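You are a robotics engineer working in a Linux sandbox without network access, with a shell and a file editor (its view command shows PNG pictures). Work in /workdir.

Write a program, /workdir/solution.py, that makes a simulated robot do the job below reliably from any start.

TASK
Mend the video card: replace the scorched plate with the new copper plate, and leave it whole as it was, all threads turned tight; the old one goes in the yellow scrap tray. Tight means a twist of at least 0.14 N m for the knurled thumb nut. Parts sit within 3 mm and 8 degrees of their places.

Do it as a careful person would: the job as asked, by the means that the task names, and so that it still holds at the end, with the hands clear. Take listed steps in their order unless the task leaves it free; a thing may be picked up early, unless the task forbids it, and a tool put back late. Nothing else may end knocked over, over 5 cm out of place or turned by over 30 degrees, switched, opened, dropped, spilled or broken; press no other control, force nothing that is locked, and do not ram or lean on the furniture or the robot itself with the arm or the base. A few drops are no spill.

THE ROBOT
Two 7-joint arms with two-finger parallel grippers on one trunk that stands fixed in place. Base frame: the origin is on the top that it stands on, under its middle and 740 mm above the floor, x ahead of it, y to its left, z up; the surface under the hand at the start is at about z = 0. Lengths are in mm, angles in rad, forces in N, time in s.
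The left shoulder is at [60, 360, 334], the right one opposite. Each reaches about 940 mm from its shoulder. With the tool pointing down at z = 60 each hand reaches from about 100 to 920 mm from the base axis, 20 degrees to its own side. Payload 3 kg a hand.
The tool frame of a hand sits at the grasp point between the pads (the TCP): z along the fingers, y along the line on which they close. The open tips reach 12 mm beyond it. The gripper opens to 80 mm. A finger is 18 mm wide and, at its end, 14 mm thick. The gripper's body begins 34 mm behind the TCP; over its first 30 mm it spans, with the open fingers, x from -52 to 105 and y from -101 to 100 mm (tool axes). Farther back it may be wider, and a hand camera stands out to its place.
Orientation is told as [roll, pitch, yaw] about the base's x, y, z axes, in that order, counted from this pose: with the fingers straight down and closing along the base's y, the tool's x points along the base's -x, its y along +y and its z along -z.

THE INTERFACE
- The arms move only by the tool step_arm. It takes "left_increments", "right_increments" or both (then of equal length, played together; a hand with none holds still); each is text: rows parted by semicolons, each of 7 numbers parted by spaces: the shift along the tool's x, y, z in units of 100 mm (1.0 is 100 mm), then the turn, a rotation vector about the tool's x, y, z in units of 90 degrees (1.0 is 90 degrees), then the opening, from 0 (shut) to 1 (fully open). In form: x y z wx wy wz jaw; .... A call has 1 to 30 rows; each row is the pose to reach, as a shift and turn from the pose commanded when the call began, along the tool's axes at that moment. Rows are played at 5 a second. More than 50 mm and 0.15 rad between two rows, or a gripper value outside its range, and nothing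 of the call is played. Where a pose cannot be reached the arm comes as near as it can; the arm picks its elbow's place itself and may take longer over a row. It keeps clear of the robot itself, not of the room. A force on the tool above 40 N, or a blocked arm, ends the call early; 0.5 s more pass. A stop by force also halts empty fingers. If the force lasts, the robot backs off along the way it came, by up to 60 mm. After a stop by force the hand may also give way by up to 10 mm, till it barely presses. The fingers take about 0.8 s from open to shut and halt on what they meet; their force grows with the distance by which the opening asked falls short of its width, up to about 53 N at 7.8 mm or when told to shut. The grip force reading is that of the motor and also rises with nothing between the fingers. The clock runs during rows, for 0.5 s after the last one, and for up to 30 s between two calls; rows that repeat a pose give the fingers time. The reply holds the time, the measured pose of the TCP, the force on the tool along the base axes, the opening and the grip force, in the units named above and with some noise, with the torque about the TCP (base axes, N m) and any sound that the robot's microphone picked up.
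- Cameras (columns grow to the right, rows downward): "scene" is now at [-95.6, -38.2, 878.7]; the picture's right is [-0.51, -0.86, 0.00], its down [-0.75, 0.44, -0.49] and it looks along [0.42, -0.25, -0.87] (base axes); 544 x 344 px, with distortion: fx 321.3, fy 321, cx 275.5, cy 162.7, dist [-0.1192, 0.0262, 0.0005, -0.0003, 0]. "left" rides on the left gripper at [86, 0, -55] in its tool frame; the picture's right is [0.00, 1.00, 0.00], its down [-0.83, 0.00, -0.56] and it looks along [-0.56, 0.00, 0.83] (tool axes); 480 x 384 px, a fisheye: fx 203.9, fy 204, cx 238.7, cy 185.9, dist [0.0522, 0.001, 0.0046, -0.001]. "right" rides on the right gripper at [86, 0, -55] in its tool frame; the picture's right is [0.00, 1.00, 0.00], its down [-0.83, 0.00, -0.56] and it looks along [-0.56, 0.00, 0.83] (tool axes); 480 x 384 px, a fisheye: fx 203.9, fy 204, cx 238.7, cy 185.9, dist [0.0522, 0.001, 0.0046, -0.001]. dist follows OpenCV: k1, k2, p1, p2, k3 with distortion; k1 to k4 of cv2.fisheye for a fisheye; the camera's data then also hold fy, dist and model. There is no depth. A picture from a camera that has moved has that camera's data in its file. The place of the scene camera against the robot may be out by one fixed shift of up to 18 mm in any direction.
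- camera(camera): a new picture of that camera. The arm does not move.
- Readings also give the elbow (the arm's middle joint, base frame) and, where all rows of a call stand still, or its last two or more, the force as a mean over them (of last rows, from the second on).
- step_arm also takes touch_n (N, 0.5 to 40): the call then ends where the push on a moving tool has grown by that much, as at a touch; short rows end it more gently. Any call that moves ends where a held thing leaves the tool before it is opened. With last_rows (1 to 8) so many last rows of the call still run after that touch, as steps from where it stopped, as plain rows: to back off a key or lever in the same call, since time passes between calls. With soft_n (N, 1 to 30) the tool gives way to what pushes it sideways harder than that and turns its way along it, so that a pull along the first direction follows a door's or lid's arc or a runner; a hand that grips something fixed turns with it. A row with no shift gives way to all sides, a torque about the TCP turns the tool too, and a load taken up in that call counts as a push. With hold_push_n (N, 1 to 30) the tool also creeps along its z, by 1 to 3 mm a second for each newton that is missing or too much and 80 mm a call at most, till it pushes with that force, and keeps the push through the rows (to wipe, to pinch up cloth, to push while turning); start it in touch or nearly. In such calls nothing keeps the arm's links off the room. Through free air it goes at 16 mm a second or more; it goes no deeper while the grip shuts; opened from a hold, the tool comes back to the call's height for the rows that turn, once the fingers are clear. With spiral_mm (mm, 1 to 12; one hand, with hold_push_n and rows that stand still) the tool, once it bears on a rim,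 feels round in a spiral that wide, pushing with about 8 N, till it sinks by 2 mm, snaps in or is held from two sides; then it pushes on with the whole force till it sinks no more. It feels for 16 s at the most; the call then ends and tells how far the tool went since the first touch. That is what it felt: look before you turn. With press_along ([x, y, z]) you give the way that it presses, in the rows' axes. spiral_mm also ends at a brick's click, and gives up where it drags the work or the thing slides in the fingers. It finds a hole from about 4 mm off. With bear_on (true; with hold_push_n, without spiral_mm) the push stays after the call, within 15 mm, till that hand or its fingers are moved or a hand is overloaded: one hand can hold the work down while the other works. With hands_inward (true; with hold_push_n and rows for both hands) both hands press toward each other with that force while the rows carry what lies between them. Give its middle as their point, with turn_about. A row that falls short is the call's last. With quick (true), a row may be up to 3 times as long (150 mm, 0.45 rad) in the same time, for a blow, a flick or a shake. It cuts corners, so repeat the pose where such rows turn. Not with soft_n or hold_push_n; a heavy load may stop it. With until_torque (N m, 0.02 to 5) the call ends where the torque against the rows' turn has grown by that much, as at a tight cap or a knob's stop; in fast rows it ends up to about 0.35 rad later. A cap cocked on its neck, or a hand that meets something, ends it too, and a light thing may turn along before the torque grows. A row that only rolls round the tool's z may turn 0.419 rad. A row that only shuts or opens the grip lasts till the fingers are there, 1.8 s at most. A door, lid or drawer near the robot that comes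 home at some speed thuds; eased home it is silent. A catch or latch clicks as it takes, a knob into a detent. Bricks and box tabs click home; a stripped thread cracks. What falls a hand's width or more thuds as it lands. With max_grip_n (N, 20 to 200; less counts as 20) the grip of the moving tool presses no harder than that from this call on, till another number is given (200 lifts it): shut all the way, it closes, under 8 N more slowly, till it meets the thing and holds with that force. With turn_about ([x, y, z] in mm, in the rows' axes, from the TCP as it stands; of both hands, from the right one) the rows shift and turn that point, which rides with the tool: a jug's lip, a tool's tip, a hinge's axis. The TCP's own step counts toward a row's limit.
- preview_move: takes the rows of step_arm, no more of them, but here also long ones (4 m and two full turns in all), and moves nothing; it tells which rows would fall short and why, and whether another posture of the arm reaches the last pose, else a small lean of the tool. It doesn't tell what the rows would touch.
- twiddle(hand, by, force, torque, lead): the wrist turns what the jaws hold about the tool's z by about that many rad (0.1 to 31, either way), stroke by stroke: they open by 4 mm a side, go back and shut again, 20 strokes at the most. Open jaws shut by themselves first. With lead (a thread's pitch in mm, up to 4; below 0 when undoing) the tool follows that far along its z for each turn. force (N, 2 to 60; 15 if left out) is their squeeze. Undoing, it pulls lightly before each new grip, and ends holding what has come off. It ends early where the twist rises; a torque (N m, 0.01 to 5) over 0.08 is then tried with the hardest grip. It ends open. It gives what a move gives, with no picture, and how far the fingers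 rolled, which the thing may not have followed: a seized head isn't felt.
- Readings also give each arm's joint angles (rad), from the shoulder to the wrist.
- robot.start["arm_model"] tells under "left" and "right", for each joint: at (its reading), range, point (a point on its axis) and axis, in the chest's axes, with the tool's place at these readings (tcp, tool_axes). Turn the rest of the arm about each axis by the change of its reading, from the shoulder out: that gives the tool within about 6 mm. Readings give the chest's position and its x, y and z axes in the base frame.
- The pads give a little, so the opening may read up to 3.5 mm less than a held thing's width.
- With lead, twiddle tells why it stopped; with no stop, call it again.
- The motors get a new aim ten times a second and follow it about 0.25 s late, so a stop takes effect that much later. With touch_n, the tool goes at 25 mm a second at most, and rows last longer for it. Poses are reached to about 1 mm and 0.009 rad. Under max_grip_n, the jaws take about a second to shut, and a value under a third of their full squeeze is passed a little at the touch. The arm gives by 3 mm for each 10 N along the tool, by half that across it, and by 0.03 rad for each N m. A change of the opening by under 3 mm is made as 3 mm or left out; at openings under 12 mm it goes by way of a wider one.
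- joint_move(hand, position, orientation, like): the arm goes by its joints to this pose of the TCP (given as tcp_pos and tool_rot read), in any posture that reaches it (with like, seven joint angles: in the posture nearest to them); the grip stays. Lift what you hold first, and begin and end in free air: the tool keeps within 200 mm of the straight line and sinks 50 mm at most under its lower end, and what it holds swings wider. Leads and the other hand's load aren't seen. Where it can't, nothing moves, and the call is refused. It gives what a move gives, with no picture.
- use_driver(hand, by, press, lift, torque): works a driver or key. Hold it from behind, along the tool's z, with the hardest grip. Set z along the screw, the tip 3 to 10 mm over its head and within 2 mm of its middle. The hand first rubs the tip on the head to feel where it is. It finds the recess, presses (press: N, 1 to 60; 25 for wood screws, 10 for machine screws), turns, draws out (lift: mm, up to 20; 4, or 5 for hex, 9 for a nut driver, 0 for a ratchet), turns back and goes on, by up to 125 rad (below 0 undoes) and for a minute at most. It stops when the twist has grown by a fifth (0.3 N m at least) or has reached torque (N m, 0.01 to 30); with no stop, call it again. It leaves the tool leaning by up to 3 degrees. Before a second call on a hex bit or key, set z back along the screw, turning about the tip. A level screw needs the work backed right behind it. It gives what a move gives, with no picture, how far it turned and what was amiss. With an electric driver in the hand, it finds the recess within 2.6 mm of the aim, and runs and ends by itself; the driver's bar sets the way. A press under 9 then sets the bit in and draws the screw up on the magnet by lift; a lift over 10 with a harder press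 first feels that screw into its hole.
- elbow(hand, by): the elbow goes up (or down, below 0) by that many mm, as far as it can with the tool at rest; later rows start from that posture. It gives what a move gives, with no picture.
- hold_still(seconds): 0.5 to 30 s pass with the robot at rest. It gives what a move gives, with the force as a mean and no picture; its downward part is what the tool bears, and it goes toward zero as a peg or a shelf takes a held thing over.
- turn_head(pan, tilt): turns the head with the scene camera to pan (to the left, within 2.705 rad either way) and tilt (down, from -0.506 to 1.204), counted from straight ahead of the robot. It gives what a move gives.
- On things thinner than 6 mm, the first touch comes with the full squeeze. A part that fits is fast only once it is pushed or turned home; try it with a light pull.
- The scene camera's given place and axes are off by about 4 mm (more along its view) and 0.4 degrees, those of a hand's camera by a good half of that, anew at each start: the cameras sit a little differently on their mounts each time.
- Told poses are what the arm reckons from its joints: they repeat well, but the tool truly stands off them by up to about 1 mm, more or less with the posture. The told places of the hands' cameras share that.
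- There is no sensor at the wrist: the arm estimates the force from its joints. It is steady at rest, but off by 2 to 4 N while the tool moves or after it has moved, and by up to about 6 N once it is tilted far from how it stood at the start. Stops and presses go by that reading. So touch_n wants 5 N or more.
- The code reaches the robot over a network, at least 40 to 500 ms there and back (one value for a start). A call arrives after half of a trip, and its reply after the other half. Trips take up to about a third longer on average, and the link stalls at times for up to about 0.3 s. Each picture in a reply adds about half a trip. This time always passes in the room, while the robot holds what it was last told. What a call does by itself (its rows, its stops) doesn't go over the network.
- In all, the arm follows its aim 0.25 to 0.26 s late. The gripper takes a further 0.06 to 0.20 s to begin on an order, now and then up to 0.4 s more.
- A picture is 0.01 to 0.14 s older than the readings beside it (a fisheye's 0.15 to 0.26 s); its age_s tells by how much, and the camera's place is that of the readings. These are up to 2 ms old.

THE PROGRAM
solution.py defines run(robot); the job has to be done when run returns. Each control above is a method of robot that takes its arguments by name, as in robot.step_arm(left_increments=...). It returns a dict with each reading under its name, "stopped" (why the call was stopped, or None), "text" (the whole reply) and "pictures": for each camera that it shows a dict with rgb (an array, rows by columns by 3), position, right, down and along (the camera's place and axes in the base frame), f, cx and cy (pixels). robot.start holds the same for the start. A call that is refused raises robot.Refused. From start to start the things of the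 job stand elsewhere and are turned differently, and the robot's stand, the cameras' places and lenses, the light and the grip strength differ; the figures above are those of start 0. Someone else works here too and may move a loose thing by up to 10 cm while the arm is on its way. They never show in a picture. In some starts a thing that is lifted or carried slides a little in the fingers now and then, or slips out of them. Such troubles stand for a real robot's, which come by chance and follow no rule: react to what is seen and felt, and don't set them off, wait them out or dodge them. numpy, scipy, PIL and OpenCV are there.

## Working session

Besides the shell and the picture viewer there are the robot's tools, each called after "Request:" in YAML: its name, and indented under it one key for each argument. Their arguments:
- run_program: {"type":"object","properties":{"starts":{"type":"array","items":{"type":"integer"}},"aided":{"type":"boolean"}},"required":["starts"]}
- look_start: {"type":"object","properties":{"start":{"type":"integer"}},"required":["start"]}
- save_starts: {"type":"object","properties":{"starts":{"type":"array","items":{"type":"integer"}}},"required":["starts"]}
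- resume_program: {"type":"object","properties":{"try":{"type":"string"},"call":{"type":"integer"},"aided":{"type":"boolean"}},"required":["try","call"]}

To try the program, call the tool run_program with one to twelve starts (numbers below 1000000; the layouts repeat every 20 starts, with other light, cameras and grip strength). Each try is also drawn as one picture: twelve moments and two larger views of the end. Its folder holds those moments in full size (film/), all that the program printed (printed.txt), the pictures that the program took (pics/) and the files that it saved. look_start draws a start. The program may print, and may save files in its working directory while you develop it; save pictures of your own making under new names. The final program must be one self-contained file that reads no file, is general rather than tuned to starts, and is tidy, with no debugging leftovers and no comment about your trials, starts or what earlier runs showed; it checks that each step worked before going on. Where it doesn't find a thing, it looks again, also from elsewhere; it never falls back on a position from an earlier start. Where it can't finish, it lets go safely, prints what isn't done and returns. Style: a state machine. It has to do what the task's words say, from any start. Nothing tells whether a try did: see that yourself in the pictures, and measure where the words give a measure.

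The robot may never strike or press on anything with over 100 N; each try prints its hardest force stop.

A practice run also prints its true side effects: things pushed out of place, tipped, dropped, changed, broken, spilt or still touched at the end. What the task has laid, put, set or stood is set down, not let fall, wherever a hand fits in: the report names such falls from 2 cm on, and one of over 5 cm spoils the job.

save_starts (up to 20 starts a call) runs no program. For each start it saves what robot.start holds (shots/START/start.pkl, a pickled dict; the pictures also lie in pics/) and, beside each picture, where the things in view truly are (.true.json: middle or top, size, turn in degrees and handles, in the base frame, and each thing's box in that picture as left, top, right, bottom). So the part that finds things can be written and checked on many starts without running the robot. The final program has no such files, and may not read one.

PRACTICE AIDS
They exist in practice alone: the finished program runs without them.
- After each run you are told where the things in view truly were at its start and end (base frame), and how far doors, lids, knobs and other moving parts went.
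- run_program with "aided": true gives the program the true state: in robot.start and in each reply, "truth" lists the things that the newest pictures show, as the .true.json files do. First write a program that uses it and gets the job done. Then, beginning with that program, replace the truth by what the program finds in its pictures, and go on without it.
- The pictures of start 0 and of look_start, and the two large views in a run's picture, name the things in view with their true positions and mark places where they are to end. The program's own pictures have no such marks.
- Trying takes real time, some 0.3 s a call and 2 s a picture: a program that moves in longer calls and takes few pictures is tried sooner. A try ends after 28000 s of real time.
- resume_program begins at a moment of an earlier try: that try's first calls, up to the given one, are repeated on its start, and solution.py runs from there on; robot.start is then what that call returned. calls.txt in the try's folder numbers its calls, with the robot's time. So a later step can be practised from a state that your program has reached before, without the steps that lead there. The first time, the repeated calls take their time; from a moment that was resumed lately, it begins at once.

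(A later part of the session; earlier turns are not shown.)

```bash
cd /workdir; cat src/30_planner*
```

```text
# ----------------------------------------------------------------------------- keeping clear

BASE_KEEP_OUT = 94.0
MAST_BAR = Box(level(-16, 0, 104), (178, 54, 18))
BASE_FEET = [Box(level(-30, y, 80), (130, 150, 80)) for y in (-360, 360)]
NEAR_BALLS, FAR_BALLS, MOVING_BALLS, HAND_BALLS = BALL_LINK <= 2, BALL_LINK >= 4, BALL_LINK >= 2, BALL_LINK == 7
SELF_PAIRS = (BALL_LINK[NEAR_BALLS, None] < 2) | (BALL_LINK[FAR_BALLS] > 4)
SELF_GAPS = BALL_RADIUS[NEAR_BALLS, None] + BALL_RADIUS[FAR_BALLS] + np.where(BALL_LINK[FAR_BALLS] == 5, 11, 19)
UNSEEN_HEIGHT = 285.0
WORK_RADIUS = 470.0
TRAVEL_HEIGHT = 115.0
TRAVEL_TILT = 0.75
AMPLE_SLACK = 16.0
WRIST_ROOM = 206.0
COLUMN_ROOM = 235.0
JOINT_WEIGHTS = np.array([1, 1, 1, 1, 0.7, 0.7, 0.25])


def distances(a, b):
    square = (a * a).sum(-1)[..., :, None] + (b * b).sum(-1)[..., None, :] - 2 * a @ np.swapaxes(b, -1, -2)
    return np.sqrt(np.maximum(square, 0))


def mast_distance(points):
    x, y, z = np.moveaxis(points, -1, 0)
    radius = np.hypot(x, y)
    foot = np.hypot(np.maximum(radius - 50, 0), np.maximum(z - 48, 0))
    neck = np.hypot(np.maximum(radius - 40, 0), np.maximum(z - 120, 0))
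    pole = np.hypot(x + 0.22 * np.maximum(z - 100, 0), y) - 28
    return np.minimum(np.minimum(foot, neck), np.minimum(pole, MAST_BAR.distance(points)))


def raised(hand, tool, rise):
    """A tool's pose lifted. Near the arm's own column it moves out once it is clear, and leans to give the wrist room."""
    away = (tool[:3, 3] - shoulder(hand)) * (1, 1, 0)
    top = shifted(tool, *away[:2] / norm(away) * np.clip(min(rise - 35, COLUMN_ROOM - norm(away)), 0, None), rise)
    out = (carry(top, (0, 0, -TOOL_LENGTH)) - shoulder(hand)) * (1, 1, 0)
    lean = min(min(rise, top[2, 3] - 70) / 100, (WRIST_ROOM - norm(out)) / TOOL_LENGTH)
    return pose(top[:3, 3], max(lean, 0.0) * np.cross((0, 0, 1), out) / norm(out)) @ level(*-top[:3, 3]) @ top


def way_up(hand, tool):
    """Poses from a tool's up to the height of travel."""
    rise = max(TRAVEL_HEIGHT - tool[2, 3], 35)
    return [raised(hand, tool, rise * share) for share in (0, 0.4, 1)]


class Room:
    """What the arms keep clear of: the robot itself, the table and the things seen on it.

    Away from the place of work, and everywhere until that has been seen, they stay high.
    """

    def __init__(self):
        self.work = None
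        self.tall = []
        self.low = {}
        self.joints = {}
        self.load = np.zeros((0, 3))
        self.passed = {hand: np.zeros((0, 7)) for hand in SIDE}

    def tall_slack(self, balls, radius):
        """By how many mm balls are clear of the robot's fixed parts and the tall things, beyond the margins."""
        parts = [mast_distance(balls) - 7]
        for side in SIDE:
            column = norm(balls[..., :2] - shoulder(side)[:2], axis=-1) - BASE_KEEP_OUT
            parts.append(np.maximum(column, balls[..., 2] - 190))
        parts += [foot.distance(balls) - 20 for foot in BASE_FEET]
        parts += [solid.distance(balls) - 8 for solid in self.tall]
        return (np.minimum.reduce(parts) - radius).min(-1)

    def fixed_slack(self, balls, radius):
        """The same for all that doesn't move."""
        underside = balls[..., 2] - radius
        seen = -1000.0 if self.work is None else WORK_RADIUS - norm(balls[..., :2] - self.work, axis=-1) - radius
        parts = [np.maximum(underside - UNSEEN_HEIGHT, seen), 4 * (underside - 12)]
        parts += [5 * (solid.distance(balls) - radius) for solid in self.low.values()]
        return np.minimum(np.minimum.reduce(parts).min(-1), self.tall_slack(balls, radius))

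    def hand_slack(self, tools):
        return self.fixed_slack(carry_each(tools, BALL_CENTRE[HAND_BALLS]), BALL_RADIUS[HAND_BALLS])

    def slack(self, hand, joints, travelling=False):
        """By how many mm postures are clear of everything, beyond the margins."""
        joints = np.asarray(joints, float)
        balls, held, down = arm_shape(hand, np.nan_to_num(joints), np.vstack([(0, 0, 0), self.load]))
        moving, radius = balls[..., MOVING_BALLS, :], BALL_RADIUS[MOVING_BALLS]
        own = distances(balls[..., NEAR_BALLS, :], balls[..., FAR_BALLS, :]) - SELF_GAPS
        partner = arm_shape(other(hand), self.joints[other(hand)])[0]
        ends = np.sort(200 * np.minimum(joints - JOINT_LOW, JOINT_HIGH - joints) - 8, -1)
        parts = [
            ends[..., 0] if travelling else np.maximum(ends[..., 0], np.minimum(ends[..., 1] - 10, 3)),
            100 * (joints[..., 3] - 0.5),
            own[..., SELF_PAIRS].min(-1),
            ((distances(moving, partner) - BALL_RADIUS).min(-1) - radius - 25).min(-1),
            self.fixed_slack(moving, radius),
        ]
        if travelling:
            tcp = held[..., 0, :]
            parts += [self.fixed_slack(held, np.r_[20.0, np.zeros(len(self.load))]), 3 * (tcp[..., 2] - TRAVEL_HEIGHT + 12)]
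            parts += [300 * (down - math.cos(TRAVEL_TILT))] + [solid.distance(tcp) - 55 for solid in self.tall]
        return np.where(np.isnan(joints).any(-1), -1000.0, np.minimum.reduce(parts))

    def slack_along(self, hand, postures, tools):
        return self.slack(hand, follow(hand, postures, tools)).min(-1)

    def starts_for(self, hand, tools, most=24):
        """Postures at the first of close tool poses that can follow the rest, with their least slack."""
        postures = postures_at(hand, tools[0])
        postures = postures[np.abs(postures[:, 2]) < 2.3]
        slack = self.slack(hand, postures, travelling=True)
        postures, slack = postures[slack > 0], slack[slack > 0]
        keep = np.unique(np.linspace(0, len(postures) - 1, min(most, len(postures))).astype(int))
        postures, slack = postures[keep], slack[keep]
        if len(postures) and len(tools) > 1:
            slack = np.minimum(slack, self.slack_along(hand, postures, tools[1:]))
        return postures[slack > 0], slack[slack > 0]

    def plans(self, hand, options, wanted, from_here=False):
        """The best of the (cost, path, detail) options, which come cheapest first, as (posture, path, detail)."""
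        joints, found, effort = self.joints[hand], [], 0
        least = -4.0 if from_here else 0.0
        for cost, path, detail in options:
            better = sum(merit > AMPLE_SLACK - cost - 3 for _, merit, *_ in found)
            if better >= wanted or effort > (25 if better else 60 if found else 120):
                break
            tools = densify(path, 30, 0.3)
            if self.hand_slack(tools or path).min() <= least:
                continue
            effort += 1
            if from_here:
                postures, slack = joints[None], self.slack_along(hand, [joints], tools)
            else:
                postures, slack = self.starts_for(hand, path[:1] + tools)
            if len(slack) and slack.max() > least:
                merit = np.minimum(slack, AMPLE_SLACK) + 0.02 * np.minimum(slack, 60) - cost
                score = merit - 1.5 * np.abs(postures - joints) @ JOINT_WEIGHTS
                found.append((score.max(), merit.max(), postures[score.argmax()], path, detail))
        return [item[2:] for item in sorted(found, key=lambda item: -item[0])]

    def can_stand(self, hand, tool):
        return self.hand_slack([tool])[0] > 0 and (self.slack(hand, postures_at(hand, tool, 0.08)) > 0).any()

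    def can_reach(self, hand, path):
        """Whether the arm can follow a path that begins at the height of travel."""
        return self.hand_slack(path).min() > 0 and len(self.starts_for(hand, path[:1] + densify(path, 30, 0.3))[0]) > 0

    def free_between(self, hand, a, b):
        span = np.abs(b - a).max()
        share = np.linspace(0, 1, 3 + int(span / 0.04))
        slack = self.slack(hand, a + share[:, None] * (b - a), travelling=True)
        near_ends = np.minimum(min(slack[0] - 2, 0) + 40 * span * share,
                               min(slack[-1] - 2, 0) + 40 * span * (1 - share))
        return (slack >= np.minimum(near_ends, 15)).all()

    def waypoints(self, hand, start, goal, seed):
        """Free postures round two ends and between them, the more and the farther out the higher the seed."""
        chance = np.random.default_rng(seed)
        ends = [tool_pose(hand, start), tool_pose(hand, goal)]
        ways = [(0, 0, 1)] + [(math.cos(yaw), math.sin(yaw), 0.3) for yaw in np.arange(8) * math.pi / 4 + seed]
        groups = [(3, follow(hand, [end], [shifted(tool, *30 * i * np.array(way)) for i in range(1, 9)])[0, 1::2])
                  for end, tool in zip((start, goal), ends) for way in ways]
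        for end in (start, goal):
            groups += [(12, end + chance.normal(0, spread, (150, 7))) for spread in (0.1, 0.25)]
        between = []
        for share in chance.random(80 + 80 * seed):
            position = ends[0][:3, 3] + share * (ends[1] - ends[0])[:3, 3] + chance.normal(0, 140 + 40 * seed, 3)
            position[2] = max(position[2], TRAVEL_HEIGHT + 50 * chance.random())
            tool = pose(position, chance.normal(0, (0.25, 0.25, 0))) @ level(0, 0, 0, 7 * chance.random()) @ FINGERS_DOWN
            between.append(postures_at(hand, tool, 0.1))
        between = chance.permutation(np.concatenate(between))[:1200 + 1200 * seed]
        between[:, 6] = start[6] + chance.uniform(-0.2, 1.2, len(between)) * (goal - start)[6]
        between[:, 6] += chance.normal(0, 0.4 + 0.3 * seed, len(between))
        groups.append((220 + 120 * seed, between))
        return np.concatenate([group[self.slack(hand, group, travelling=True) > 16][:count] for count, group in groups])

    def route(self, hand, start, goal, seed=0):
        """Postures that lead from one to another by straight joint moves, or None."""
        if seed == 0 and self.free_between(hand, start, goal):
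            return [goal]
        passed = self.passed[hand][-60:]
        passed = passed[self.slack(hand, passed, travelling=True) > 16]
        nodes = np.vstack([start, goal, passed, self.waypoints(hand, start, goal, seed)])
        length = norm((nodes[:, None] - nodes) * JOINT_WEIGHTS, axis=-1)
        cost = length + 0.3 * length ** 2 + 0.3
        cost[0, 1] = 0
        free = set()
        for _ in range(600):
            before = dijkstra(cost, indices=0, return_predecessors=True)[1]
            if before[1] < 0:
                return None
            chain = [1]
            while chain[0] != 0:
                chain.insert(0, before[chain[0]])
            edges = [edge for edge in zip(chain, chain[1:]) if edge not in free]
            for i, j in edges:
                if self.free_between(hand, nodes[i], nodes[j]):
                    free.add((i, j))
                else:
                    cost[i, j] = cost[j, i] = 0
            if free.issuperset(edges):
                self.passed[hand] = np.unique(np.vstack([passed, nodes[chain]]), axis=0)
                return list(nodes[chain[1:]])
        return None

    def height_under(self, points, margin):
        """The top of the highest low thing near each point."""
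        tops = [np.where(solid.ground_distance(points) < margin, solid.top, 0.0) for solid in self.low.values()]
        return np.maximum.reduce(tops + [np.zeros(points.shape[:-1])])

    def skim(self, path, underside):
        """A path's poses, each set as low as lets points of the tool's frame pass over the things on the table."""
        tools = path[:1] + densify(path, 20, 0.2)
        points = carry_each(tools, underside)
        lifts = (np.maximum(self.height_under(points, 30) + 11, 38) - points[..., 2]).max(-1)
        heights = np.array([tool[2, 3] for tool in tools]) + lifts
        steps = np.arange(len(tools))
        heights = (heights - 15 * np.abs(steps[:, None] - steps)).max(-1)
        return [at_height(tool, z) for tool, z in zip(tools, heights)]
```

```bash
cd /workdir; cat src/40_arm*
```

```text
# ----------------------------------------------------------------------------- moving an arm

REST = np.array([-1.2, -0.15, 0.0, 1.9, 0.0, 1.8, -0.8])
ROLL_STEP = 0.4
HOP = 0.4
FULL_GRIP = 200


class Trouble(Exception):
    """A step did not work out; the job looks again and tries anew."""


class NoWay(Trouble):
    """The arm can't get to where it is needed."""


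class Bumped(Trouble):
    """The arm has met something on a way that seemed free."""


def rows_text(start, rows):
    """(pose, opening) rows as the robot takes them, with turns that count on past a half turn."""
    lines, before = [], np.zeros(3)
    for tool, jaw in rows:
        step = inv(start) @ tool
        turn = turn_of(step)
        axis = turn / max(norm(turn), 1e-9)
        before = min((turn, turn - 2 * math.pi * axis), key=lambda choice: norm(choice - before))
        lines.append(' '.join('%.5f' % value for value in (*step[:3, 3] / 100, *before / (math.pi / 2), jaw)))
    return '; '.join(lines)


def rolled(tool, angle, rise=0.0):
    """Close poses that roll the tool about its z by an angle while it rises."""
    count = math.ceil(abs(angle) / ROLL_STEP)
    return [shifted(tool @ pose(turn=(0, 0, angle * i / count)), z=rise * i / count) for i in range(1, count + 1)]


class Arm:
    """One arm: its readings, the pose it was last told, its camera and its moves."""

    def __init__(self, robot, hand, room):
        self.robot, self.hand, self.room = robot, hand, room
        self.take(robot.start)
        self.aim = self.tool.copy()
        self.jaw = min(1.0, self.width / 80)
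        self.lens_shift, self.calibrated = np.zeros(6), False
        self.whites = [white_of(robot.start['pictures'][hand])]

    def take(self, reply):
        def reading(name):
            return np.array(reply[f'{self.hand}_{name}'], float)

        self.stopped = reply['stopped']
        self.tool = pose(reading('tcp_pos'), Rotation.from_euler('xyz', reading('tool_rot')).as_rotvec()) @ FINGERS_DOWN
        self.force = reading('mean force' if f'{self.hand}_mean force' in reply else 'force')
        self.twist = reading('moment')[2]
        self.width = float(reading('grip_width'))
        self.joints = self.room.joints[self.hand] = reading('joint angles')

    def look(self):
        picture = self.robot.camera(camera=self.hand)['pictures'][self.hand]
        if self.tool[2, 3] > UNSEEN_HEIGHT:
            self.whites.append(white_of(picture))
        return View(picture, self.lens_shift, self.tool, self.width, np.median(self.whites, 0))

    def play(self, rows, **options):
        """Plays (pose, opening) rows; tells whether the arm got to the last one."""
        for first in range(0, len(rows), 30):
            part = rows[first:first + 30]
            self.take(self.robot.step_arm(**{self.hand + '_increments': rows_text(self.aim, part)}, **options))
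            self.aim, self.jaw = part[-1]
            distance, angle = gap(self.aim, self.tool)
            if self.stopped or distance > 6 or angle > 0.06:
                self.aim = self.tool.copy()
                return False
        return True

    def move(self, *path, speed=120.0, jaw=None, rest=0, **options):
        jaw = self.jaw if jaw is None else jaw
        tools = densify([self.aim, *path], speed / 5, 0.14)
        return self.play([(tool, jaw) for tool in tools + tools[-1:] * rest], **options)

    def set_jaw(self, width, **options):
        return self.play([(self.aim, min(1.0, width / 80))] * 3, **options)

    def settle(self, target, lever=10.0, close=0.35):
        """Corrects the aim till the tool stands at a pose that it is near, coming down on it each time."""
        for _ in range(5):
            miss = inv(self.tool) @ target
            ends = np.array([(-lever, 0, 0), (lever, 0, 0)])
            if norm((carry(miss, ends) - ends) * (1, 1, 0.6), axis=-1).max() < close:
                return
            aim = self.aim @ blend(np.eye(4), miss, 0.65)
            if not self.move(shifted(aim, z=4), aim, speed=40, rest=1):
                raise Trouble('the hand did not get to its place')

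    def lower(self, depth, force=5.0, speed=15.0):
        """Goes straight down till it touches; tells whether it did."""
        self.move(shifted(self.aim, z=-depth), speed=speed, touch_n=force)
        return bool(self.stopped)

    def feel_round(self, radius, force=5.0):
        """Bears down and feels round in a spiral for the opening that the held thing fits."""
        down = self.aim[2, :3] * -1
        self.play([(self.aim, self.jaw)] * 3, hold_push_n=force, spiral_mm=radius, press_along=down.tolist())
        self.aim = self.tool.copy()

    def hover(self, tool, rise, **options):
        """Goes up or down to a height over a pose."""
        now = self.aim[2, 3] - tool[2, 3]
        rises = np.linspace(now, rise, 2 + int(abs(rise - now) / 22))[1:]
        return self.move(*(raised(self.hand, tool, height) for height in rises), **options)

    def rise(self, height=TRAVEL_HEIGHT, **options):
        if self.aim[2, 3] < height - 1:
            self.hover(self.aim, height - self.aim[2, 3], **options)

    def can_follow(self, path):
        rows = densify([self.aim, *path], 400, 1.5)
        if len(rows) > 30:
            rows = rows[:3] + rows[3:-3:math.ceil((len(rows) - 6) / 24)] + rows[-3:]
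        text = rows_text(self.aim, [(tool, self.jaw) for tool in rows])
        return 'would fall short' not in self.robot.preview_move(**{self.hand + '_increments': text})['text']

    def hop(self, joints):
        tool = tool_pose(self.hand, joints)
        angles = Rotation.from_matrix((tool @ FINGERS_DOWN)[:3, :3]).as_euler('xyz')
        try:
            self.take(self.robot.joint_move(hand=self.hand, position=tool[:3, 3].tolist(),
                                            orientation=angles.tolist(), like=joints.tolist()))
        except self.robot.Refused:
            return False
        arrived = not self.stopped and gap(tool, self.tool)[0] < 6
        self.aim = tool if arrived else self.tool.copy()
        if self.stopped:
            raise Bumped('the arm met something on its way')
        return arrived and norm(np.subtract(*link_frames([joints, self.joints])[0]), axis=-1).max() < 35

    def travel(self, goal):
        """Goes to a posture through free air, in hops short enough to keep to the route; tells whether it got there."""
        for seed in range(3):
            route = self.room.route(self.hand, self.joints, goal, seed)
            if route is None:
                continue
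            hops = []
            for a, b in zip([self.joints] + route, route):
                count = max(1, math.ceil(np.abs((b - a) * JOINT_WEIGHTS).max() / HOP))
                hops += [a + (b - a) * i / count for i in range(1, count + 1)]
            if all(self.hop(joints) for joints in hops):
                return True
        return False

    def stand_by(self):
        self.rise()
        return self.travel(REST)

    def get_ready(self, options, wanted=6):
        """Travels to the start of the best (cost, path, detail) option that it can follow; gives the detail."""
        self.rise()
        for posture, path, detail in self.room.plans(self.hand, options, wanted)[:5]:
            if self.travel(posture) and self.can_follow(path):
                return detail
        raise NoWay('the arm found no way')

    def way_on(self, options):
        """The detail of the best option that the arm can follow as it stands."""
        for _, path, detail in self.room.plans(self.hand, options, 3, from_here=True)[:8]:
            if self.can_follow(path):
                return detail
        raise NoWay('the arm found no way on')
```

```bash
cd /workdir; cat src/50_vision* src/55_things*
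```

```text
# ----------------------------------------------------------------------------- seeing

HAND_CAMERA = np.array([86.0, 0.0, -55.0])


class View:
    """A picture with its camera's model. A hand's view also knows the tool's pose and the opening.

    Its value is the brightness as a multiple of the picture's usual one.
    """

    def __init__(self, picture, lens_shift=np.zeros(6), tool=None, width=80.0, white=np.ones(3)):
        self.told = level(*picture['position'])
        axes = np.array([picture['right'], picture['down'], picture['along']], float).T
        self.told[:3, :3] = Rotation.from_matrix(axes).as_matrix()
        self.focal = np.array([picture['f'], picture.get('fy', picture['f'])], float)
        self.centre = np.array([picture['cx'], picture['cy']], float)
        self.dist = np.array(picture['dist'], float)
        self.fisheye = picture['model'] == 'fisheye'
        self.tool, self.width = tool, width
        self.rgb = cv2.GaussianBlur(np.asarray(picture['rgb'] / white, np.float32), (0, 0), 0.7)
        self.hue, self.saturation, value = cv2.split(cv2.cvtColor(self.rgb, cv2.COLOR_RGB2HSV))
        self.value = value / np.median(value[value > 25])
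        self.correct(lens_shift)

    def correct(self, lens_shift):
        self.camera = self.told @ pose(lens_shift[:3], lens_shift[3:])
        self.eye = self.camera[:3, 3]

    def bend(self, radius):
        """The lens's factor on an angle from the axis (fisheye) or on its tangent."""
        terms = self.dist if self.fisheye else self.dist[[0, 1, 4]]
        return 1 + sum(k * radius ** (2 * i + 2) for i, k in enumerate(terms))

    def project(self, points):
        local = (np.asarray(points, float) - self.eye) @ self.camera[:3, :3]
        sideways = norm(local[..., :2], axis=-1, keepdims=True) + 1e-9
        angle = np.arctan2(sideways, local[..., 2:])
        radius = angle if self.fisheye else np.tan(np.minimum(angle, 1.0))
        return local[..., :2] / sideways * radius * self.bend(radius) * self.focal + self.centre

    def on_plane(self, pixels, z):
        flat = (np.asarray(pixels, float) - self.centre) / self.focal
        radius = bent = norm(flat, axis=-1, keepdims=True) + 1e-9
        for _ in range(10):
            radius = bent / self.bend(radius)
        angle = radius if self.fisheye else np.arctan(radius)
        ray = np.concatenate([flat / bent * np.sin(angle), np.cos(angle)], -1) @ self.camera[:3, :3].T
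        return self.eye + ray * (self.eye[2] - z) / np.maximum(-ray[..., 2:], 0.02)

    def shows(self, points):
        """Which points lie in the picture and are not hidden by the camera's own hand."""
        pixels = self.project(points)
        shown = ((pixels > 3) & (pixels < np.array(self.rgb.shape[1::-1]) - 4)).all(-1)
        if self.tool is None:
            return shown
        shown &= norm(pixels - self.centre, axis=-1) < 228
        ray = carry(inv(self.tool), points) - HAND_CAMERA
        shown &= ray[..., 2] > -0.37 * ray[..., 0]
        for x in (11, 0, -11):
            share = (x - HAND_CAMERA[0]) / np.minimum(ray[..., 0], -1e-6)
            y, z = np.abs(share * ray[..., 1]) - self.width / 2, HAND_CAMERA[2] + share * ray[..., 2]
            shown &= ~((share < 1.05) & (z < 15) & (y > -3) & (y < 26 - 0.6 * z))
        return shown

    def sample(self, image, pixels):
        grid = np.asarray(pixels, np.float32).reshape(-1, 2)
        rows = np.resize(grid, (len(grid) // 1024 + 1, 1024, 2))
        values = cv2.remap(np.asarray(image, np.float32), rows, None, cv2.INTER_LINEAR, borderMode=cv2.BORDER_REPLICATE)
        return values.reshape(-1, *image.shape[2:])[:len(grid)].reshape(np.shape(pixels)[:-1] + image.shape[2:])


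def white_of(picture):
    """A hand camera's colour cast, from the white body of the hand at the bottom of its picture."""
    body = np.median(picture['rgb'][-40:-10, 150:330].reshape(-1, 3), 0) + 1.0
    return body / body.mean()


def colour_at(views, colour, points):
    """For each view and point: 1 where it has the colour, 0 where not, nan where it isn't shown."""
    return np.array([np.where(view.shows(points), view.sample(colour(view), view.project(points)), np.nan)
                     for view in views])


def mean_of(values, axis=None, least=1):
    """The mean of what is known, and 0 where too little is."""
    known = np.isfinite(values).sum(axis)
    return np.where(known >= least, np.nansum(values, axis) / np.maximum(known, 1), 0.0)


def hue_within(view, middle, spread):
    return np.abs(wrap(view.hue - middle, 360)) < spread


def red(view):
    return hue_within(view, 2, 12) & (view.saturation > 0.36) & (view.value > 0.3)


def copper(view):
    return hue_within(view, 23, 8) & (view.saturation > 0.44) & (view.value > 0.95)


def brown(view):
    return hue_within(view, 22, 18) & (view.saturation > 0.15) & (view.value < 0.95)


def yellow(view):
    return hue_within(view, 42, 9) & (view.saturation > 0.6) & (view.value > 0.3)


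def blue(view):
    return hue_within(view, 204, 20) & (view.saturation > 0.28) & (view.value > 0.2)


def wood(view):
    return hue_within(view, 39, 9) & (np.abs(view.saturation - 0.44) < 0.16) & (view.value > 0.6)


def bare(view):
    return blue(view) | wood(view)


def pale(view):
    return (view.saturation < 0.22) & (view.value > 0.6)


def grey(view):
    return (view.saturation < 0.24) | (view.value < 0.35)


def paper(view):
    return (view.saturation < 0.27) * np.clip(view.value / 0.7, 0, 1) ** 2


def redness(view):
    return view.rgb[..., 0] - view.rgb[..., 1]


def warmth(view):
    return view.rgb[..., 0] - view.rgb[..., 2]


def yellowness(view):
    return (view.rgb[..., 0] + view.rgb[..., 1]) / 2 - 2 * view.rgb[..., 2]


def whiteness(view):
    return view.rgb.min(-1)


def darkness(view):
    return -view.rgb.max(-1)


def any_colour(view):
    return view.rgb


def rectangle(length, width, spacing):
    """Points round a rectangle, its corners left out, with their outward normals."""
    rim = []
    for normal, reach, span in (((1, 0), length, width), ((-1, 0), length, width),
                                ((0, 1), width, length), ((0, -1), width, length)):
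        for along in np.linspace(-span / 2, span / 2, round(span / spacing) + 2)[1:-1]:
            rim.append((normal[0] * reach / 2 + normal[1] * along, normal[1] * reach / 2 + normal[0] * along, *normal))
    return np.array(rim)


def circle(x, radius, count, outward=1):
    angles = (np.arange(count) + 0.5) * 2 * math.pi / count
    cos, sin = np.cos(angles), np.sin(angles)
    return np.stack([x + radius * cos, radius * sin, outward * cos, outward * sin], -1)


def wall(rim, top, foot):
    """Outline rows (x, y, normal x, normal y, top, foot) of an upright wall."""
    return np.column_stack([rim, np.tile([top, foot], (len(rim), 1))])


def outline_seen(kind, place, view):
    """A thing's outline as a view sees it: a wall that faces the camera ends at its foot, and its top hides what's behind."""
    eye, outline = carry(inv(place), view.eye), kind.outline
    facing = ((eye[:2] - outline[:, :2]) * outline[:, 2:4]).sum(-1) > 0
    points = np.column_stack([outline[:, :2], np.where(facing, outline[:, 5], outline[:, 4])])
    normals = np.column_stack([outline[:, 2:4], np.zeros(len(outline))])
    at_top = points + (eye - points) * (points[:, 2:] / (points[:, 2:] - eye[2]))
    hidden = (points[:, 2] < 0) & (np.abs(at_top[:, :2]) < np.array(kind.face) / 2).all(-1)
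    shown = view.shows(carry(place, np.nan_to_num(points))) & ~np.isnan(points[:, 2]) & ~hidden
    return points[shown], normals[shown]


def find_edges(view, image, place, points, normals, reach):
    """Where a grey image falls off across an outline, or a coloured one changes: pixels, normals and strengths."""
    pixels = view.project(carry(place, points))
    along = view.project(carry(place, points + 0.1 * np.cross(normals, (0, 0, 1)))) - pixels
    across = along[:, ::-1] * (1, -1) / (norm(along, axis=-1, keepdims=True) + 1e-9)
    outward = view.project(carry(place, points + 0.1 * normals)) - pixels
    across *= np.where((across * outward).sum(-1, keepdims=True) < 0, -1, 1)
    width = np.clip(reach * view.focal[0] / norm(carry(place, points) - view.eye, axis=-1), 2, 30)[:, None]
    steps = np.arange(-math.ceil(width.max()) - 1.5, math.ceil(width.max()) + 2, 0.5)
    line = pixels[:, None] + steps[:, None] * across[:, None]
    profile = sum(view.sample(image, line + side * across[:, None, ::-1] * (1, -1)) for side in (-1, 0, 1)) / 3
    fall, steps = profile[:, :-4] - profile[:, 4:], steps[2:-2]
    if fall.ndim == 3:
        fall = norm(fall, axis=-1) / 2
    best = np.clip((fall * np.exp(-(steps / width) ** 2 / 2) * (np.abs(steps) <= width)).argmax(1), 1, len(steps) - 2)
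    before, peak, after = (fall[np.arange(len(best)), best + i] for i in (-1, 0, 1))
    offset = steps[best] + 0.5 * np.clip((after - before) / np.maximum(4 * peak - 2 * before - 2 * after, 1e-3), -1, 1)
    return pixels + offset[:, None] * across, across, peak


LYING_FLAT = (30, 30, 1e-3, 1e-5, 1e-5, 0.5)
ANY_POSE = (30, 30, 30, 0.3, 0.3, 0.5)
LENS_SPREAD = (3, 3, 3, 0.005, 0.005, 0.005)


def fit_outline(views, kind, channel, start, spread=LYING_FLAT, reach=8.0, frame=None, calibrate=False):
    """Moves a thing's outline onto the edges in views. Gives its pose and the share of it that lies on edges.

    The spread tells how freely it shifts and turns, in its own frame or in the given one.
    With calibrate, the views' camera is corrected as well, and the correction is given third.
    """
    images = [channel(view) for view in views]
    spread = np.array(tuple(spread) + (LENS_SPREAD if calibrate else ()), float)
    change, frame = np.zeros(len(spread)), start if frame is None else frame

    def placed(values):
        for view in views if calibrate else ():
            view.correct(values[6:])
        return frame @ pose(values[:3], values[3:6]) @ inv(frame) @ start

    def misses(values):
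        trial = placed(values)
        return np.concatenate([((view.project(carry(trial, points)) - pixels) * across).sum(-1)
                               for view, points, pixels, across, _ in found])

    for window in (reach, reach, reach / 2, reach / 4, 1.0, 0.7):
        place, found = placed(change), []
        for view, image in zip(views, images):
            points, normals = outline_seen(kind, place, view)
            if len(points) >= 0.2 * len(kind.outline):
                found.append((view, points, *find_edges(view, image, place, points, normals, window)))
        if not found:
            return place, 0.0, change[6:]
        strength = np.concatenate([item[4] for item in found])
        trust = np.clip(strength / max(12.0, 0.6 * np.median(strength)), 0, 1) ** 2
        miss = misses(change)
        slope = np.stack([misses(change + 1e-4 * unit) - miss for unit in np.eye(len(change))], -1) / 1e-4 * spread
        step = np.zeros(len(change))
        for scale in np.geomspace(max(0.6, window), 0.6, 6):
            weight = trust / (1 + ((miss + slope @ step) / scale) ** 2) ** 2 / scale ** 2
            step = -np.linalg.solve(slope.T * weight @ slope + np.eye(len(step)), slope.T * weight @ miss + change / spread)
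        change = change + step * spread
    ranges = np.concatenate([norm(carry(place, points) - view.eye, axis=-1) / view.focal[0] for view, points, *_ in found])
    on_edges = (np.abs(misses(change)) < np.maximum(1.0, 0.35 / ranges)) & (trust > 0.2)
    return placed(change), float(on_edges.mean()), change[6:]
# ----------------------------------------------------------------------------- the things of the job

STUD_SPACING = 86.0
STUD_TOP = 65.5
SHROUD_TOP = 52.0
FAN_TOP = 48.0
SEAT_TOP = 20.0
NUT_TOP = 76.0
HOLDER_TOP = 19.0
TRAY_FLOOR = 4.0
LEAFLET_WIDTH = 420.0
LEAFLET_LEAN = 0.47


def shroud_outline():
    rim = rectangle(160, 58, 4)
    sides, ends = rim[rim[:, 2] == 0], rim[(rim[:, 2] != 0) & (np.abs(rim[:, 1]) > 11)]
    fans = [wall(circle(x, 22.6, 32, -1), 0, np.nan) for x in (-33, 33)]
    return np.vstack([wall(sides, 0, -10.5), wall(ends, 0, np.nan), *fans])


def sink_outline():
    """Its two eyes and their necks, the fins next to the fans, its sides, and the fans' hubs and screws."""
    ring, neck, block = circle(86, 8, 24), rectangle(158, 13.6, 2), rectangle(125.8, 58, 4)
    fin = block[block[:, 2] > 0] * (1, 1, -1, 1)
    screws = [circle(33 + x, 1.9, 4) + (0, y, 0, 0) for x in (-21.6, 21.6) for y in (-21.6, 21.6)]
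    eye = np.vstack([ring[ring[:, 0] > 82], circle(86, 3.1, 12, -1), neck[(neck[:, 0] > 73) & (neck[:, 2] == 0)]])
    end = np.vstack([wall(eye, -25, -25), wall(fin, -12, -12), wall(np.vstack([circle(33, 8.1, 12), *screws]), 0, 0)])
    return np.vstack([end, end * (-1, 1, -1, 1, 1, 1), wall(block[block[:, 2] == 0][::3], -8, -28)])


def grip_pose(yaw, along, depth, pitch):
    """The tool in a part's frame, with its camera's side raised by pitch and its tips so deep under the top."""
    tip = 12 * math.cos(pitch) + 9 * abs(math.sin(pitch))
    return level(0, 0, 0, yaw) @ level(along, 0, tip - depth) @ FINGERS_DOWN @ pose(turn=(0, pitch, 0))


@dataclasses.dataclass(eq=False)
class Kind:
    """A kind of thing, how it looks and how it is gripped. A thing's pose is that of the middle of its top."""

    size: tuple
    period: float  # the turn that leaves it the same, 0 if any does
    face: tuple  # the part of its top that has its colour
    colour: object
    outline: np.ndarray
    channels: tuple  # images in which its outline may show
    tries: int = 2  # of fitting the outline, from guesses a little apart
    sure: float = 0.45  # the least share of the outline that must show
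    blur: float = 0.0  # what one view can't tell of its place
    depth: float = 0.0
    opening: float = 80.0
    holds: tuple = ()  # (cost, shift along it, pitch) of its grips

    def __post_init__(self):
        self.grips = [(cost, grip_pose(yaw, along, self.depth, pitch)) for cost, along, pitch in self.holds
                      for yaw in self.same_looks()]
        spans = (np.linspace(-side, side, 2 + side // 20) / 2 for side in self.size[:2])
        self.underside = grid(*spans, -self.size[2]).reshape(-1, 3)
        self.body = np.vstack([self.underside * (1, 1, share) for share in (0, 0.5, 1)])

    def same_looks(self):
        return np.arange(0, 2 * math.pi - 0.01, self.period or math.pi / 6)

    def fit(self, views, guess, spread=LYING_FLAT, frame=None):
        """The pose near a guess that fits the views, and how sure it is that this thing lies there."""
        spread = tuple(spread[:5]) + (spread[5] if self.period else 1e-5,)
        axes, chance, best = guess if frame is None else frame, np.random.default_rng(0), (guess, 0.0)
        face = grid(*(np.linspace(-side, side, 8) / 2 for side in self.face))
        for attempt, channel in zip(range(self.tries), itertools.cycle(self.channels)):
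            nudge = chance.normal(0, np.minimum(spread, (3, 3, 4, 0.03, 0.03, 0.04))) * (attempt >= len(self.channels))
            start = axes @ pose(nudge[:3], nudge[3:]) @ inv(axes) @ guess
            place, quality, _ = fit_outline(views, self, channel, start, spread, 7.0, frame)
            if frame is None:
                quality *= min(1.0, float(mean_of(colour_at(views, self.colour, carry(place, face)), least=8)) / 0.45)
            if quality > best[1] + 0.03:
                best = place, quality
            if quality > 0.85:
                break
        return best

    def fit_held(self, view, guess):
        """The same for a thing between the pads, where it can do little but sink and, if it is long, tip."""
        spread = (1.2, 1, 10, 0.005, 0.3 if self.size[0] > 100 else 0.005, 0.01)
        return self.fit([view], guess, spread, level(*view.tool[:3, 3], yaw_of(view.tool)))

    def guesses(self, views, near, z, reach, count=4):
        """Poses at a height round a point where a patch of the thing's colour has about its shape."""
        step = max(2.0, self.face[1] / 12)
        offsets = np.arange(-reach - self.face[0], reach + self.face[0], step)
        points = grid(near[0] + offsets, near[1] + offsets, z)
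        seen = mean_of(colour_at(views, self.colour, points), 0).astype(np.float32)
        half = math.ceil(0.75 * self.face[0] / step) + 3
        patch = grid(*[np.arange(-half, half + 1) * step] * 2)
        yaws, scores = np.arange(0, max(self.period, 0.1), 0.13), []
        for yaw in yaws:
            beyond = (np.abs(carry(level(0, 0, 0, -yaw), patch)[..., :2]) - np.array(self.face) / 2).max(-1)
            inside, round_it = beyond < 0, (beyond > step) & (beyond < 4 * step)
            scores.append(cv2.filter2D(seen, -1, (inside / inside.sum() - round_it / round_it.sum()).astype(np.float32)))
        score = np.max(scores, 0) * (norm(points[..., :2] - near[:2], axis=-1) < reach)
        for _ in range(count):
            cell = np.unravel_index(score.argmax(), score.shape)
            if score[cell] < 0.12:
                return
            yield level(*points[cell], yaws[np.argmax([layer[cell] for layer in scores])])
            score[norm(points - points[cell], axis=-1) < 0.7 * self.face[0]] = 0

    def find(self, views, near, z, reach, spread=LYING_FLAT):
        """The pose of the thing within reach of a point, or None."""
        fits = [self.fit(views, guess, spread) for guess in self.guesses(views, near, z, reach)]
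        place, quality = max(fits, key=lambda fit: fit[1], default=(None, 0.0))
        return place if quality > self.sure else None


NUT_OUTLINE = np.vstack([wall(circle(0, 9.9, 24), 0, 0), wall(circle(0, 2.6, 8, -1), 0, 0)])
PLATE_OUTLINE = np.vstack([wall(rectangle(40, 40, 3), 0, 0), wall(rectangle(40, 40, 3), np.nan, -6)])
PLATE_HOLDS = ((0, 0, 0.0), (5, 0, 0.2), (10, 0, 0.4), (14, 0, 0.5), (17, 0, 0.58), (19, 0, 0.65), (21, 0, 0.72))
SHROUD = Kind((188, 58, 29), math.pi, (160, 58), red, shroud_outline(), (redness,),
              depth=11.0, holds=((0, 0, 0.0), (6, 15, 0.0), (8, 0, 0.15), (12, 25, 0.15), (16, 20, 0.3)))
SINK = Kind((188, 58, 28), math.pi, (118, 52), grey, sink_outline(), (any_colour, whiteness), tries=24, sure=0.55,
            depth=24.0, holds=((0, 0, 0.15), (3, 12, 0.2), (6, 24, 0.25), (10, 36, 0.3)))
NUT = Kind((20, 20, 24), 0, (17, 17), pale, NUT_OUTLINE, (whiteness, any_colour), tries=12, sure=0.6, blur=2.5,
           depth=20.0, opening=38.0, holds=((0, 0, 0.0), (5, 0, -0.12), (9, 0, 0.25)))
NEW_PLATE = Kind((40, 40, 6), math.pi / 2, (40, 40), copper, PLATE_OUTLINE, (any_colour, warmth), tries=8,
                 depth=4.5, opening=51.0, holds=PLATE_HOLDS)
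OLD_PLATE = Kind((40, 40, 6), math.pi / 2, (40, 40), brown, wall(rectangle(40, 40, 3), 0, np.nan), (warmth, darkness),
                 depth=4.5, opening=51.0, holds=PLATE_HOLDS)
TRAY = Kind((104, 104, 24), math.pi / 2, (104, 104), yellow, wall(rectangle(104, 104, 8), 0, -24), (yellowness,))


class Part:
    """A loose thing: where it is, where it was at first, and how far it has been dealt with."""

    def __init__(self, name, kind, room):
        self.name, self.kind, self.room = name, kind, room
        self.place = self.home = None
        self.fitted = self.tight = False

    def put(self, place):
        self.place = place
        self.room.low[self.name] = Box(place, self.kind.size)

    def begin_at(self, place):
        self.home = place
        self.put(place)

    def is_at(self, place, within):
        return norm(self.place[:3, 3] - place[:3, 3]) < within

    def is_parked(self):
        return self.place[2, 3] < self.kind.size[2] + 4


def red_patches(view):
    """Where a view shows large red patches on a blue ground, the likeliest first."""
    count, labels = cv2.connectedComponents(cv2.dilate(red(view).astype(np.uint8), np.ones((3, 3))))
    found = []
    for label in range(1, count):
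        pixels = np.argwhere(labels == label)[:, ::-1]
        middle = view.on_plane(pixels.mean(0), SHROUD_TOP)
        if len(pixels) > 25 and norm(middle[:2]) < 900:
            ground = mean_of(colour_at([view], blue, middle * (1, 1, 0) + grid(*[np.linspace(-130, 130, 14)] * 2)))
            found.append((len(pixels) * (float(ground) + 0.02), middle))
    return [middle for _, middle in sorted(found, key=lambda item: -item[0])]


def find_leaflet(views, card):
    """The pose of the middle of the leaflet's lower edge, with y pointing behind it, or None.

    Seen from the front it is a pale band of known width with the coloured table before and beside it.
    """
    step, half = 5.0, LEAFLET_WIDTH / 2
    offsets = np.arange(-600, 600, step)
    x, y = np.moveaxis(grid(np.arange(-56, 57) * step, np.arange(-8, 9) * step)[..., :2], -1, 0)
    band = (np.abs(x) < half) & (y > 0) & (y < 30)
    before = (np.abs(x) < half) & (y < 0) & (y > -30)
    beside = (np.abs(x) > half + 12) & (np.abs(y - 5) < 20)
    ground = grid(offsets, offsets)
    seen = mean_of(colour_at(views, paper, carry(card, ground)), 0).astype(np.float32)
    best, best_score = None, 0.45
    for yaw in np.arange(-0.7, 0.7, 0.02):
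        cells = (carry(level(0, 0, 0, yaw), ground)[..., :2] - offsets[0]) / step
        turned = cv2.remap(seen, cells.astype(np.float32), None, cv2.INTER_LINEAR)
        inside, *outside = (cv2.filter2D(turned, -1, (part / part.sum()).astype(np.float32))
                            for part in (band, before, beside & (x < 0), beside & (x > 0)))
        score = inside - outside[0] - 0.25 * (outside[1] + outside[2])
        score *= (np.abs(ground[..., 0]) < 250) & (np.abs(ground[..., 1] - 210) < 160)
        cell = np.unravel_index(score.argmax(), score.shape)
        if score[cell] > best_score:
            best, best_score = card @ level(0, 0, 0, yaw) @ level(*ground[cell]), score[cell]
    return best


def leaflet_solids(edge):
    face = edge @ pose(turn=(-LEAFLET_LEAN, 0, 0)) @ level(0, 10, 300)
    return [Box(face, (LEAFLET_WIDTH + 30, 20, 300)), Box(edge @ level(0, 170, 268), (LEAFLET_WIDTH + 30, 70, 268))]


def card_solids(card):
    solids = {'board': Box(card @ level(0, 0, 18), (262, 86, 18))}
    for end in (-1, 1):
        solids[f'stud {end}'] = Box(card @ level(end * STUD_SPACING, 0, STUD_TOP), (4, 4, STUD_TOP))
        solids[f'bracket {end}'] = Box(card @ level(end * 99, 0, 28), (4, 76, 28))
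    return solids
```

```bash
cd /workdir; cat src/60_handling*
```

```text
# ----------------------------------------------------------------------------- looking round and handling parts

OVERVIEW_HEIGHT = 325.0
HAND_UNDERSIDE = np.vstack([grid((-30, 0, 30), np.linspace(-100, 100, 9), -34).reshape(-1, 3),
                            grid((-9, 9), (-40, -20, 20, 40), 12).reshape(-1, 3), [(87, 0, -41), (105, 0, -41)]])
DETOURS = [(0, 0), (4, 60), (4, -60), (8, 130), (8, -130)]
FIRM_HOLD = 2.5
NUT_LIFT = 15.0
THREAD_PITCH = 0.7
FLAT_ANGLE = math.pi / 4


def underside_with(part, grip):
    """The lowest points of the hand and of the part that it holds, in the tool's frame."""
    return np.vstack([HAND_UNDERSIDE, carry(inv(grip), part.kind.underside)])


def squared(held, grip):
    """How a part sits once the pads have shut on it: they leave it only its shift and turn in their plane."""
    off = held @ grip
    return pose(off[:3, 3] * (1, 0, 1), turn_of(off) * (0, 1, 0)) @ inv(grip)


def cheapest_first(options):
    return sorted(options, key=lambda option: option[0])


class Handling:
    """The working arm's skills: to look round, and to pick up, carry, set down, insert and turn parts."""

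    def __init__(self, arm, room):
        self.arm, self.room = arm, room
        self.carried = None
        self.held = np.eye(4)
        self.pocket = np.eye(4)
        self.chance = np.random.default_rng(0)
        self.variety = 0.0

    def varied(self, options):
        """Options by their cost, which after a trouble is shaken a little so that the next try differs."""
        return cheapest_first((cost + self.variety * self.chance.random(), *rest) for cost, *rest in options)

    def look_round(self, centre, height):
        """Views of a point from above it, or as near as the arm gets, with the hand turned four ways."""
        arm, options = self.arm, []
        yaw, offsets = yaw_of(arm.tool @ FINGERS_DOWN), (0, -40, 40, -90, 90, -150, 150)
        for x, y, turn, lift in itertools.product(offsets, offsets, (0, -1, 1), (0, 50)):
            tool = level(centre[0] + x, centre[1] + y, height + lift, yaw + turn) @ FINGERS_DOWN
            options.append((math.hypot(x, y) * 25 / height + abs(turn) + lift / 5, [tool], None))
        arm.get_ready(self.varied(options), wanted=3)
        arm.set_jaw(80)
        views, stand = [arm.look()], arm.joints
        for turn in (1, 2, 3, -1, -2, -3):
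            posture = stand + np.eye(7)[6] * turn * 1.35 * np.sign(stand[6] + 0.8)
            if len(views) < 4 and self.room.slack(arm.hand, posture, travelling=True) > 0 and arm.travel(posture):
                arm.set_jaw(80)
                views.append(arm.look())
        return views

    def clears_rim(self, tool):
        """The plate's pocket has notches for the fingers only on two sides."""
        local = inv(self.pocket) @ tool
        return norm(local[:3, 3]) > 20 or abs(local[1, 1]) > 0.9

    def choices(self, part, grips, targets, start=None):
        """Grips and targets that the hand has room for, as (cost, want of room, grip, target, first and last pose)."""
        for grip_cost, grip in grips:
            first = part.place @ grip if start is None else start
            if start is None and not (self.clears_rim(first) and self.room.can_reach(self.arm.hand, way_up(self.arm.hand, first)[::-1])):
                continue
            lasts = [target @ grip for _, target in targets]
            for (target_cost, target), last, slack in zip(targets, lasts, self.room.hand_slack(lasts)):
                want = max(0.0, AMPLE_SLACK - slack)
                if slack > (0 if start is None else -4) and self.clears_rim(last):
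                    yield grip_cost + target_cost + want + 3 * gap(first, last)[1], want, grip, target, first, last

    def skims(self, part, grips, targets, start=None):
        """The ways to bring a part low over the table, from where it lies or from a tool's pose that holds it."""
        room, hand = self.room, self.arm.hand
        choices = [(cost + detour_cost, detour, *rest) for cost, *rest in self.choices(part, grips, targets, start)
                   for detour_cost, detour in DETOURS]
        for cost, detour, want, grip, target, first, last in self.varied(choices)[:2500]:
            chord = last[:2, 3] - first[:2, 3]
            aside = np.array([-chord[1], chord[0]]) * detour / max(norm(chord), 60)
            way = room.skim([first, shifted(blend(first, last, 0.5), *aside), last], underside_with(part, grip))
            if room.tall_slack(carry_each(way, carry(inv(grip), part.kind.body)), -2.0).min() > 0:
                lead_in = way_up(hand, first)[::-1] if start is None else [first]
                yield cost - want, lead_in + way + way_up(hand, last), (grip, target, way)

    def way_down(self, part, grip, tool):
        """Poses from the height of travel down to a tool's; near the table they keep a held part straight."""
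        above = self.room.skim([tool], underside_with(part, grip))[0]
        return way_up(self.arm.hand, above)[::-1] + [tool]

    def lifts(self, part, targets):
        """The ways to lift a part high, with grips that can come down on a target from there."""
        room, hand, usable = self.room, self.arm.hand, []
        for cost, _, grip, target, first, last in self.varied(self.choices(part, part.kind.grips, targets))[:600]:
            if not any(grip is known for known in usable) and room.can_reach(hand, self.way_down(part, grip, last)):
                usable.append(grip)
                yield cost, self.way_down(part, grip, first), (grip, target, None)

    def confirm(self, part, within=7.0):
        """Looks whether a part lies where it is thought to, and notes its exact place."""
        place, quality = part.kind.fit([self.arm.look()], part.place)
        distance, angle = gap(place, part.place)
        if quality < part.kind.sure or distance > within or angle > 0.15:
            raise Trouble(f'the {part.name} is not where it was')
        if distance > part.kind.blur:
            part.place = place

    def straddle(self, part, grip):
        """From above a part, brings the open fingers round it."""
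        arm, kind = self.arm, part.kind
        arm.hover(part.place @ grip, kind.depth + 22, jaw=kind.opening / 80, rest=2)
        self.confirm(part)
        target = part.place @ grip
        arm.hover(target, kind.depth + 10)
        if not arm.hover(target, 0, speed=20, rest=1, touch_n=7):
            raise Trouble(f'the fingers met something at the {part.name}')
        arm.settle(target, close=0.5)

    def holds(self, kind):
        return kind.size[1] - 5 < self.arm.width < kind.size[1] + 3

    def fetch(self, part, targets):
        """Picks a part up with a grip that lets it be brought to one of the targets; gives how far it slid."""
        arm, kind = self.arm, part.kind
        self.room.low.pop(part.name, None)
        try:
            try:
                grip = arm.get_ready(self.skims(part, kind.grips, targets))[0]
            except NoWay:
                grip = arm.get_ready(self.lifts(part, targets))[0]
            self.straddle(part, grip)
            arm.set_jaw(0, max_grip_n=FULL_GRIP)
            if not self.holds(kind):
                raise Trouble(f'the fingers missed the {part.name}')
        finally:
            part.put(part.place)
        return self.lift(part, grip)

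    def lift(self, part, grip):
        """Lifts a part that the fingers have shut on clear of what is round it; gives how far it slid."""
        arm, start = self.arm, self.arm.aim
        self.held = squared(inv(arm.tool) @ part.place, grip)
        self.carried, part.fitted = part, False
        del self.room.low[part.name]
        arm.move(*self.room.skim([start], underside_with(part, grip)), speed=25, rest=1, touch_n=14)
        if arm.stopped and self.holds(part.kind):
            arm.lower(arm.aim[2, 3] - start[2, 3] + 1)
            self.release()
            raise Trouble(f'the {part.name} does not come away')
        self.check_hold()
        return self.slide()

    def check_hold(self):
        part = self.carried
        part.place = self.arm.tool @ self.held
        if not self.holds(part.kind):
            self.carried = None
            raise Trouble(f'the {part.name} slipped out of the fingers')

    def slide(self):
        """Looks at the held part and notes how it sits; gives how far it has slid, inf where that doesn't show."""
        kind = self.carried.kind
        place, quality = kind.fit_held(self.arm.look(), self.arm.tool @ self.held)
        held = squared(inv(self.arm.tool) @ place, inv(self.held))
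        slid = norm(carry(held, kind.underside) - carry(self.held, kind.underside), axis=-1).max()
        if quality < kind.sure or gap(held, self.held)[0] > kind.depth:
            return math.inf
        if slid > FIRM_HOLD:
            self.held = held
        return slid

    def bring(self, targets):
        """Carries the held part to above one of the targets, and gives that."""
        arm, part, grip = self.arm, self.carried, inv(self.held)
        try:
            _, target, way = arm.way_on(self.skims(part, [(0, grip)], targets, arm.aim))
        except NoWay:
            self.room.load = carry(self.held, part.kind.body)
            try:
                target = arm.get_ready(self.varied((cost, self.way_down(part, grip, target @ grip), target)
                                                   for cost, target in targets if self.clears_rim(target @ grip)))
            finally:
                self.room.load = np.zeros((0, 3))
            way = self.room.skim([target @ grip], underside_with(part, grip))
        arrived = arm.move(*way, speed=110, rest=2)
        self.check_hold()
        if not arrived:
            raise Trouble(f'the {self.carried.name} was held up on its way')
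        return target

    def height_over(self, target):
        return (self.arm.tool @ self.held)[2, 3] - target[2, 3]

    def set_down(self, target):
        """Lowers the held part till it stands on something, and lets go."""
        arm = self.arm
        touched = arm.lower(max(1.0, self.height_over(target) - 10), 6, speed=25) or arm.lower(25, 6, speed=12)
        self.check_hold()
        if not touched or self.height_over(target) > 11:
            self.room.low[f'blocked {len(self.room.low)}'] = Box(target, self.carried.kind.size)
            raise Trouble(f'the {self.carried.name} did not come to stand')
        self.release()

    def open_fingers(self):
        """Opens the fingers clear of whatever may be between them."""
        self.arm.set_jaw(max(self.arm.width + 11, NUT.opening))

    def release(self):
        arm, part = self.arm, self.carried
        part.put(arm.tool @ self.held)
        self.carried = None
        arm.set_jaw(part.kind.opening)
        arm.rise(speed=70, rest=2)

    def insert(self, target, entry, play):
        """Lowers the held part into a seat that begins so high above its target; tells whether it is home."""
        arm, kind = self.arm, self.carried.kind
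        ready = shifted(target, z=entry + 4) @ inv(self.held)
        arm.move(shifted(ready, z=4), ready, speed=40, rest=1, touch_n=7)
        arm.settle(ready, lever=kind.size[0] / 2)
        if not arm.lower(min(entry + 8, 12), speed=8) and entry > 4:
            arm.lower(entry - 4, speed=15)
        self.check_hold()
        if self.height_over(target) > play:
            arm.feel_round(3)
            self.check_hold()
        return self.height_over(target) <= play

    def take_up_turning(self, nut, way):
        """Brings the open fingers round a nut with as much room to turn as can be had; gives the stroke."""
        options = []
        for flats, yaw in itertools.product(range(1, 6), np.linspace(0, 2 * math.pi, 48, endpoint=False)):
            grip, stroke = grip_pose(yaw, 0, NUT.depth, 0), way * flats * FLAT_ANGLE
            tool = nut.place @ grip
            path = way_up(self.arm.hand, tool)[::-1] + rolled(tool, stroke)
            way_off = way_up(self.arm.hand, shifted(path[-1], z=NUT_LIFT)) if way < 0 else []
            options.append((24 / flats, path + way_off, (grip, stroke)))
        grip, stroke = self.arm.get_ready(self.varied(options))
        self.straddle(nut, grip)
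        return stroke

    def turn(self, start, stroke, squeeze, **options):
        """Shuts the fingers on the nut and turns it, following its thread; gives how far the hand rolled."""
        arm = self.arm
        tools = [start] + rolled(start, stroke, -stroke * THREAD_PITCH / (2 * math.pi))
        arm.play([(tool, 0.0) for tool in tools + tools[-1:]], max_grip_n=squeeze, **options)
        if not self.holds(NUT):
            raise Trouble('the fingers missed the nut')
        return wrap(turn_of(inv(start) @ arm.tool)[2] - stroke / 2) + stroke / 2

    def wind_back(self, start, turned):
        """Opens the fingers and rolls back; gives the start of the next stroke."""
        arm, jaw = self.arm, 32 / 80
        start = shifted(start, z=-turned * THREAD_PITCH / (2 * math.pi))
        tools = rolled(start, turned)[::-1] if abs(turned) > 0.01 else []
        if not arm.play([(arm.aim, jaw)] + [(tool, jaw) for tool in tools + [start]]):
            raise Trouble('the hand was held up at the nut')
        return start
```

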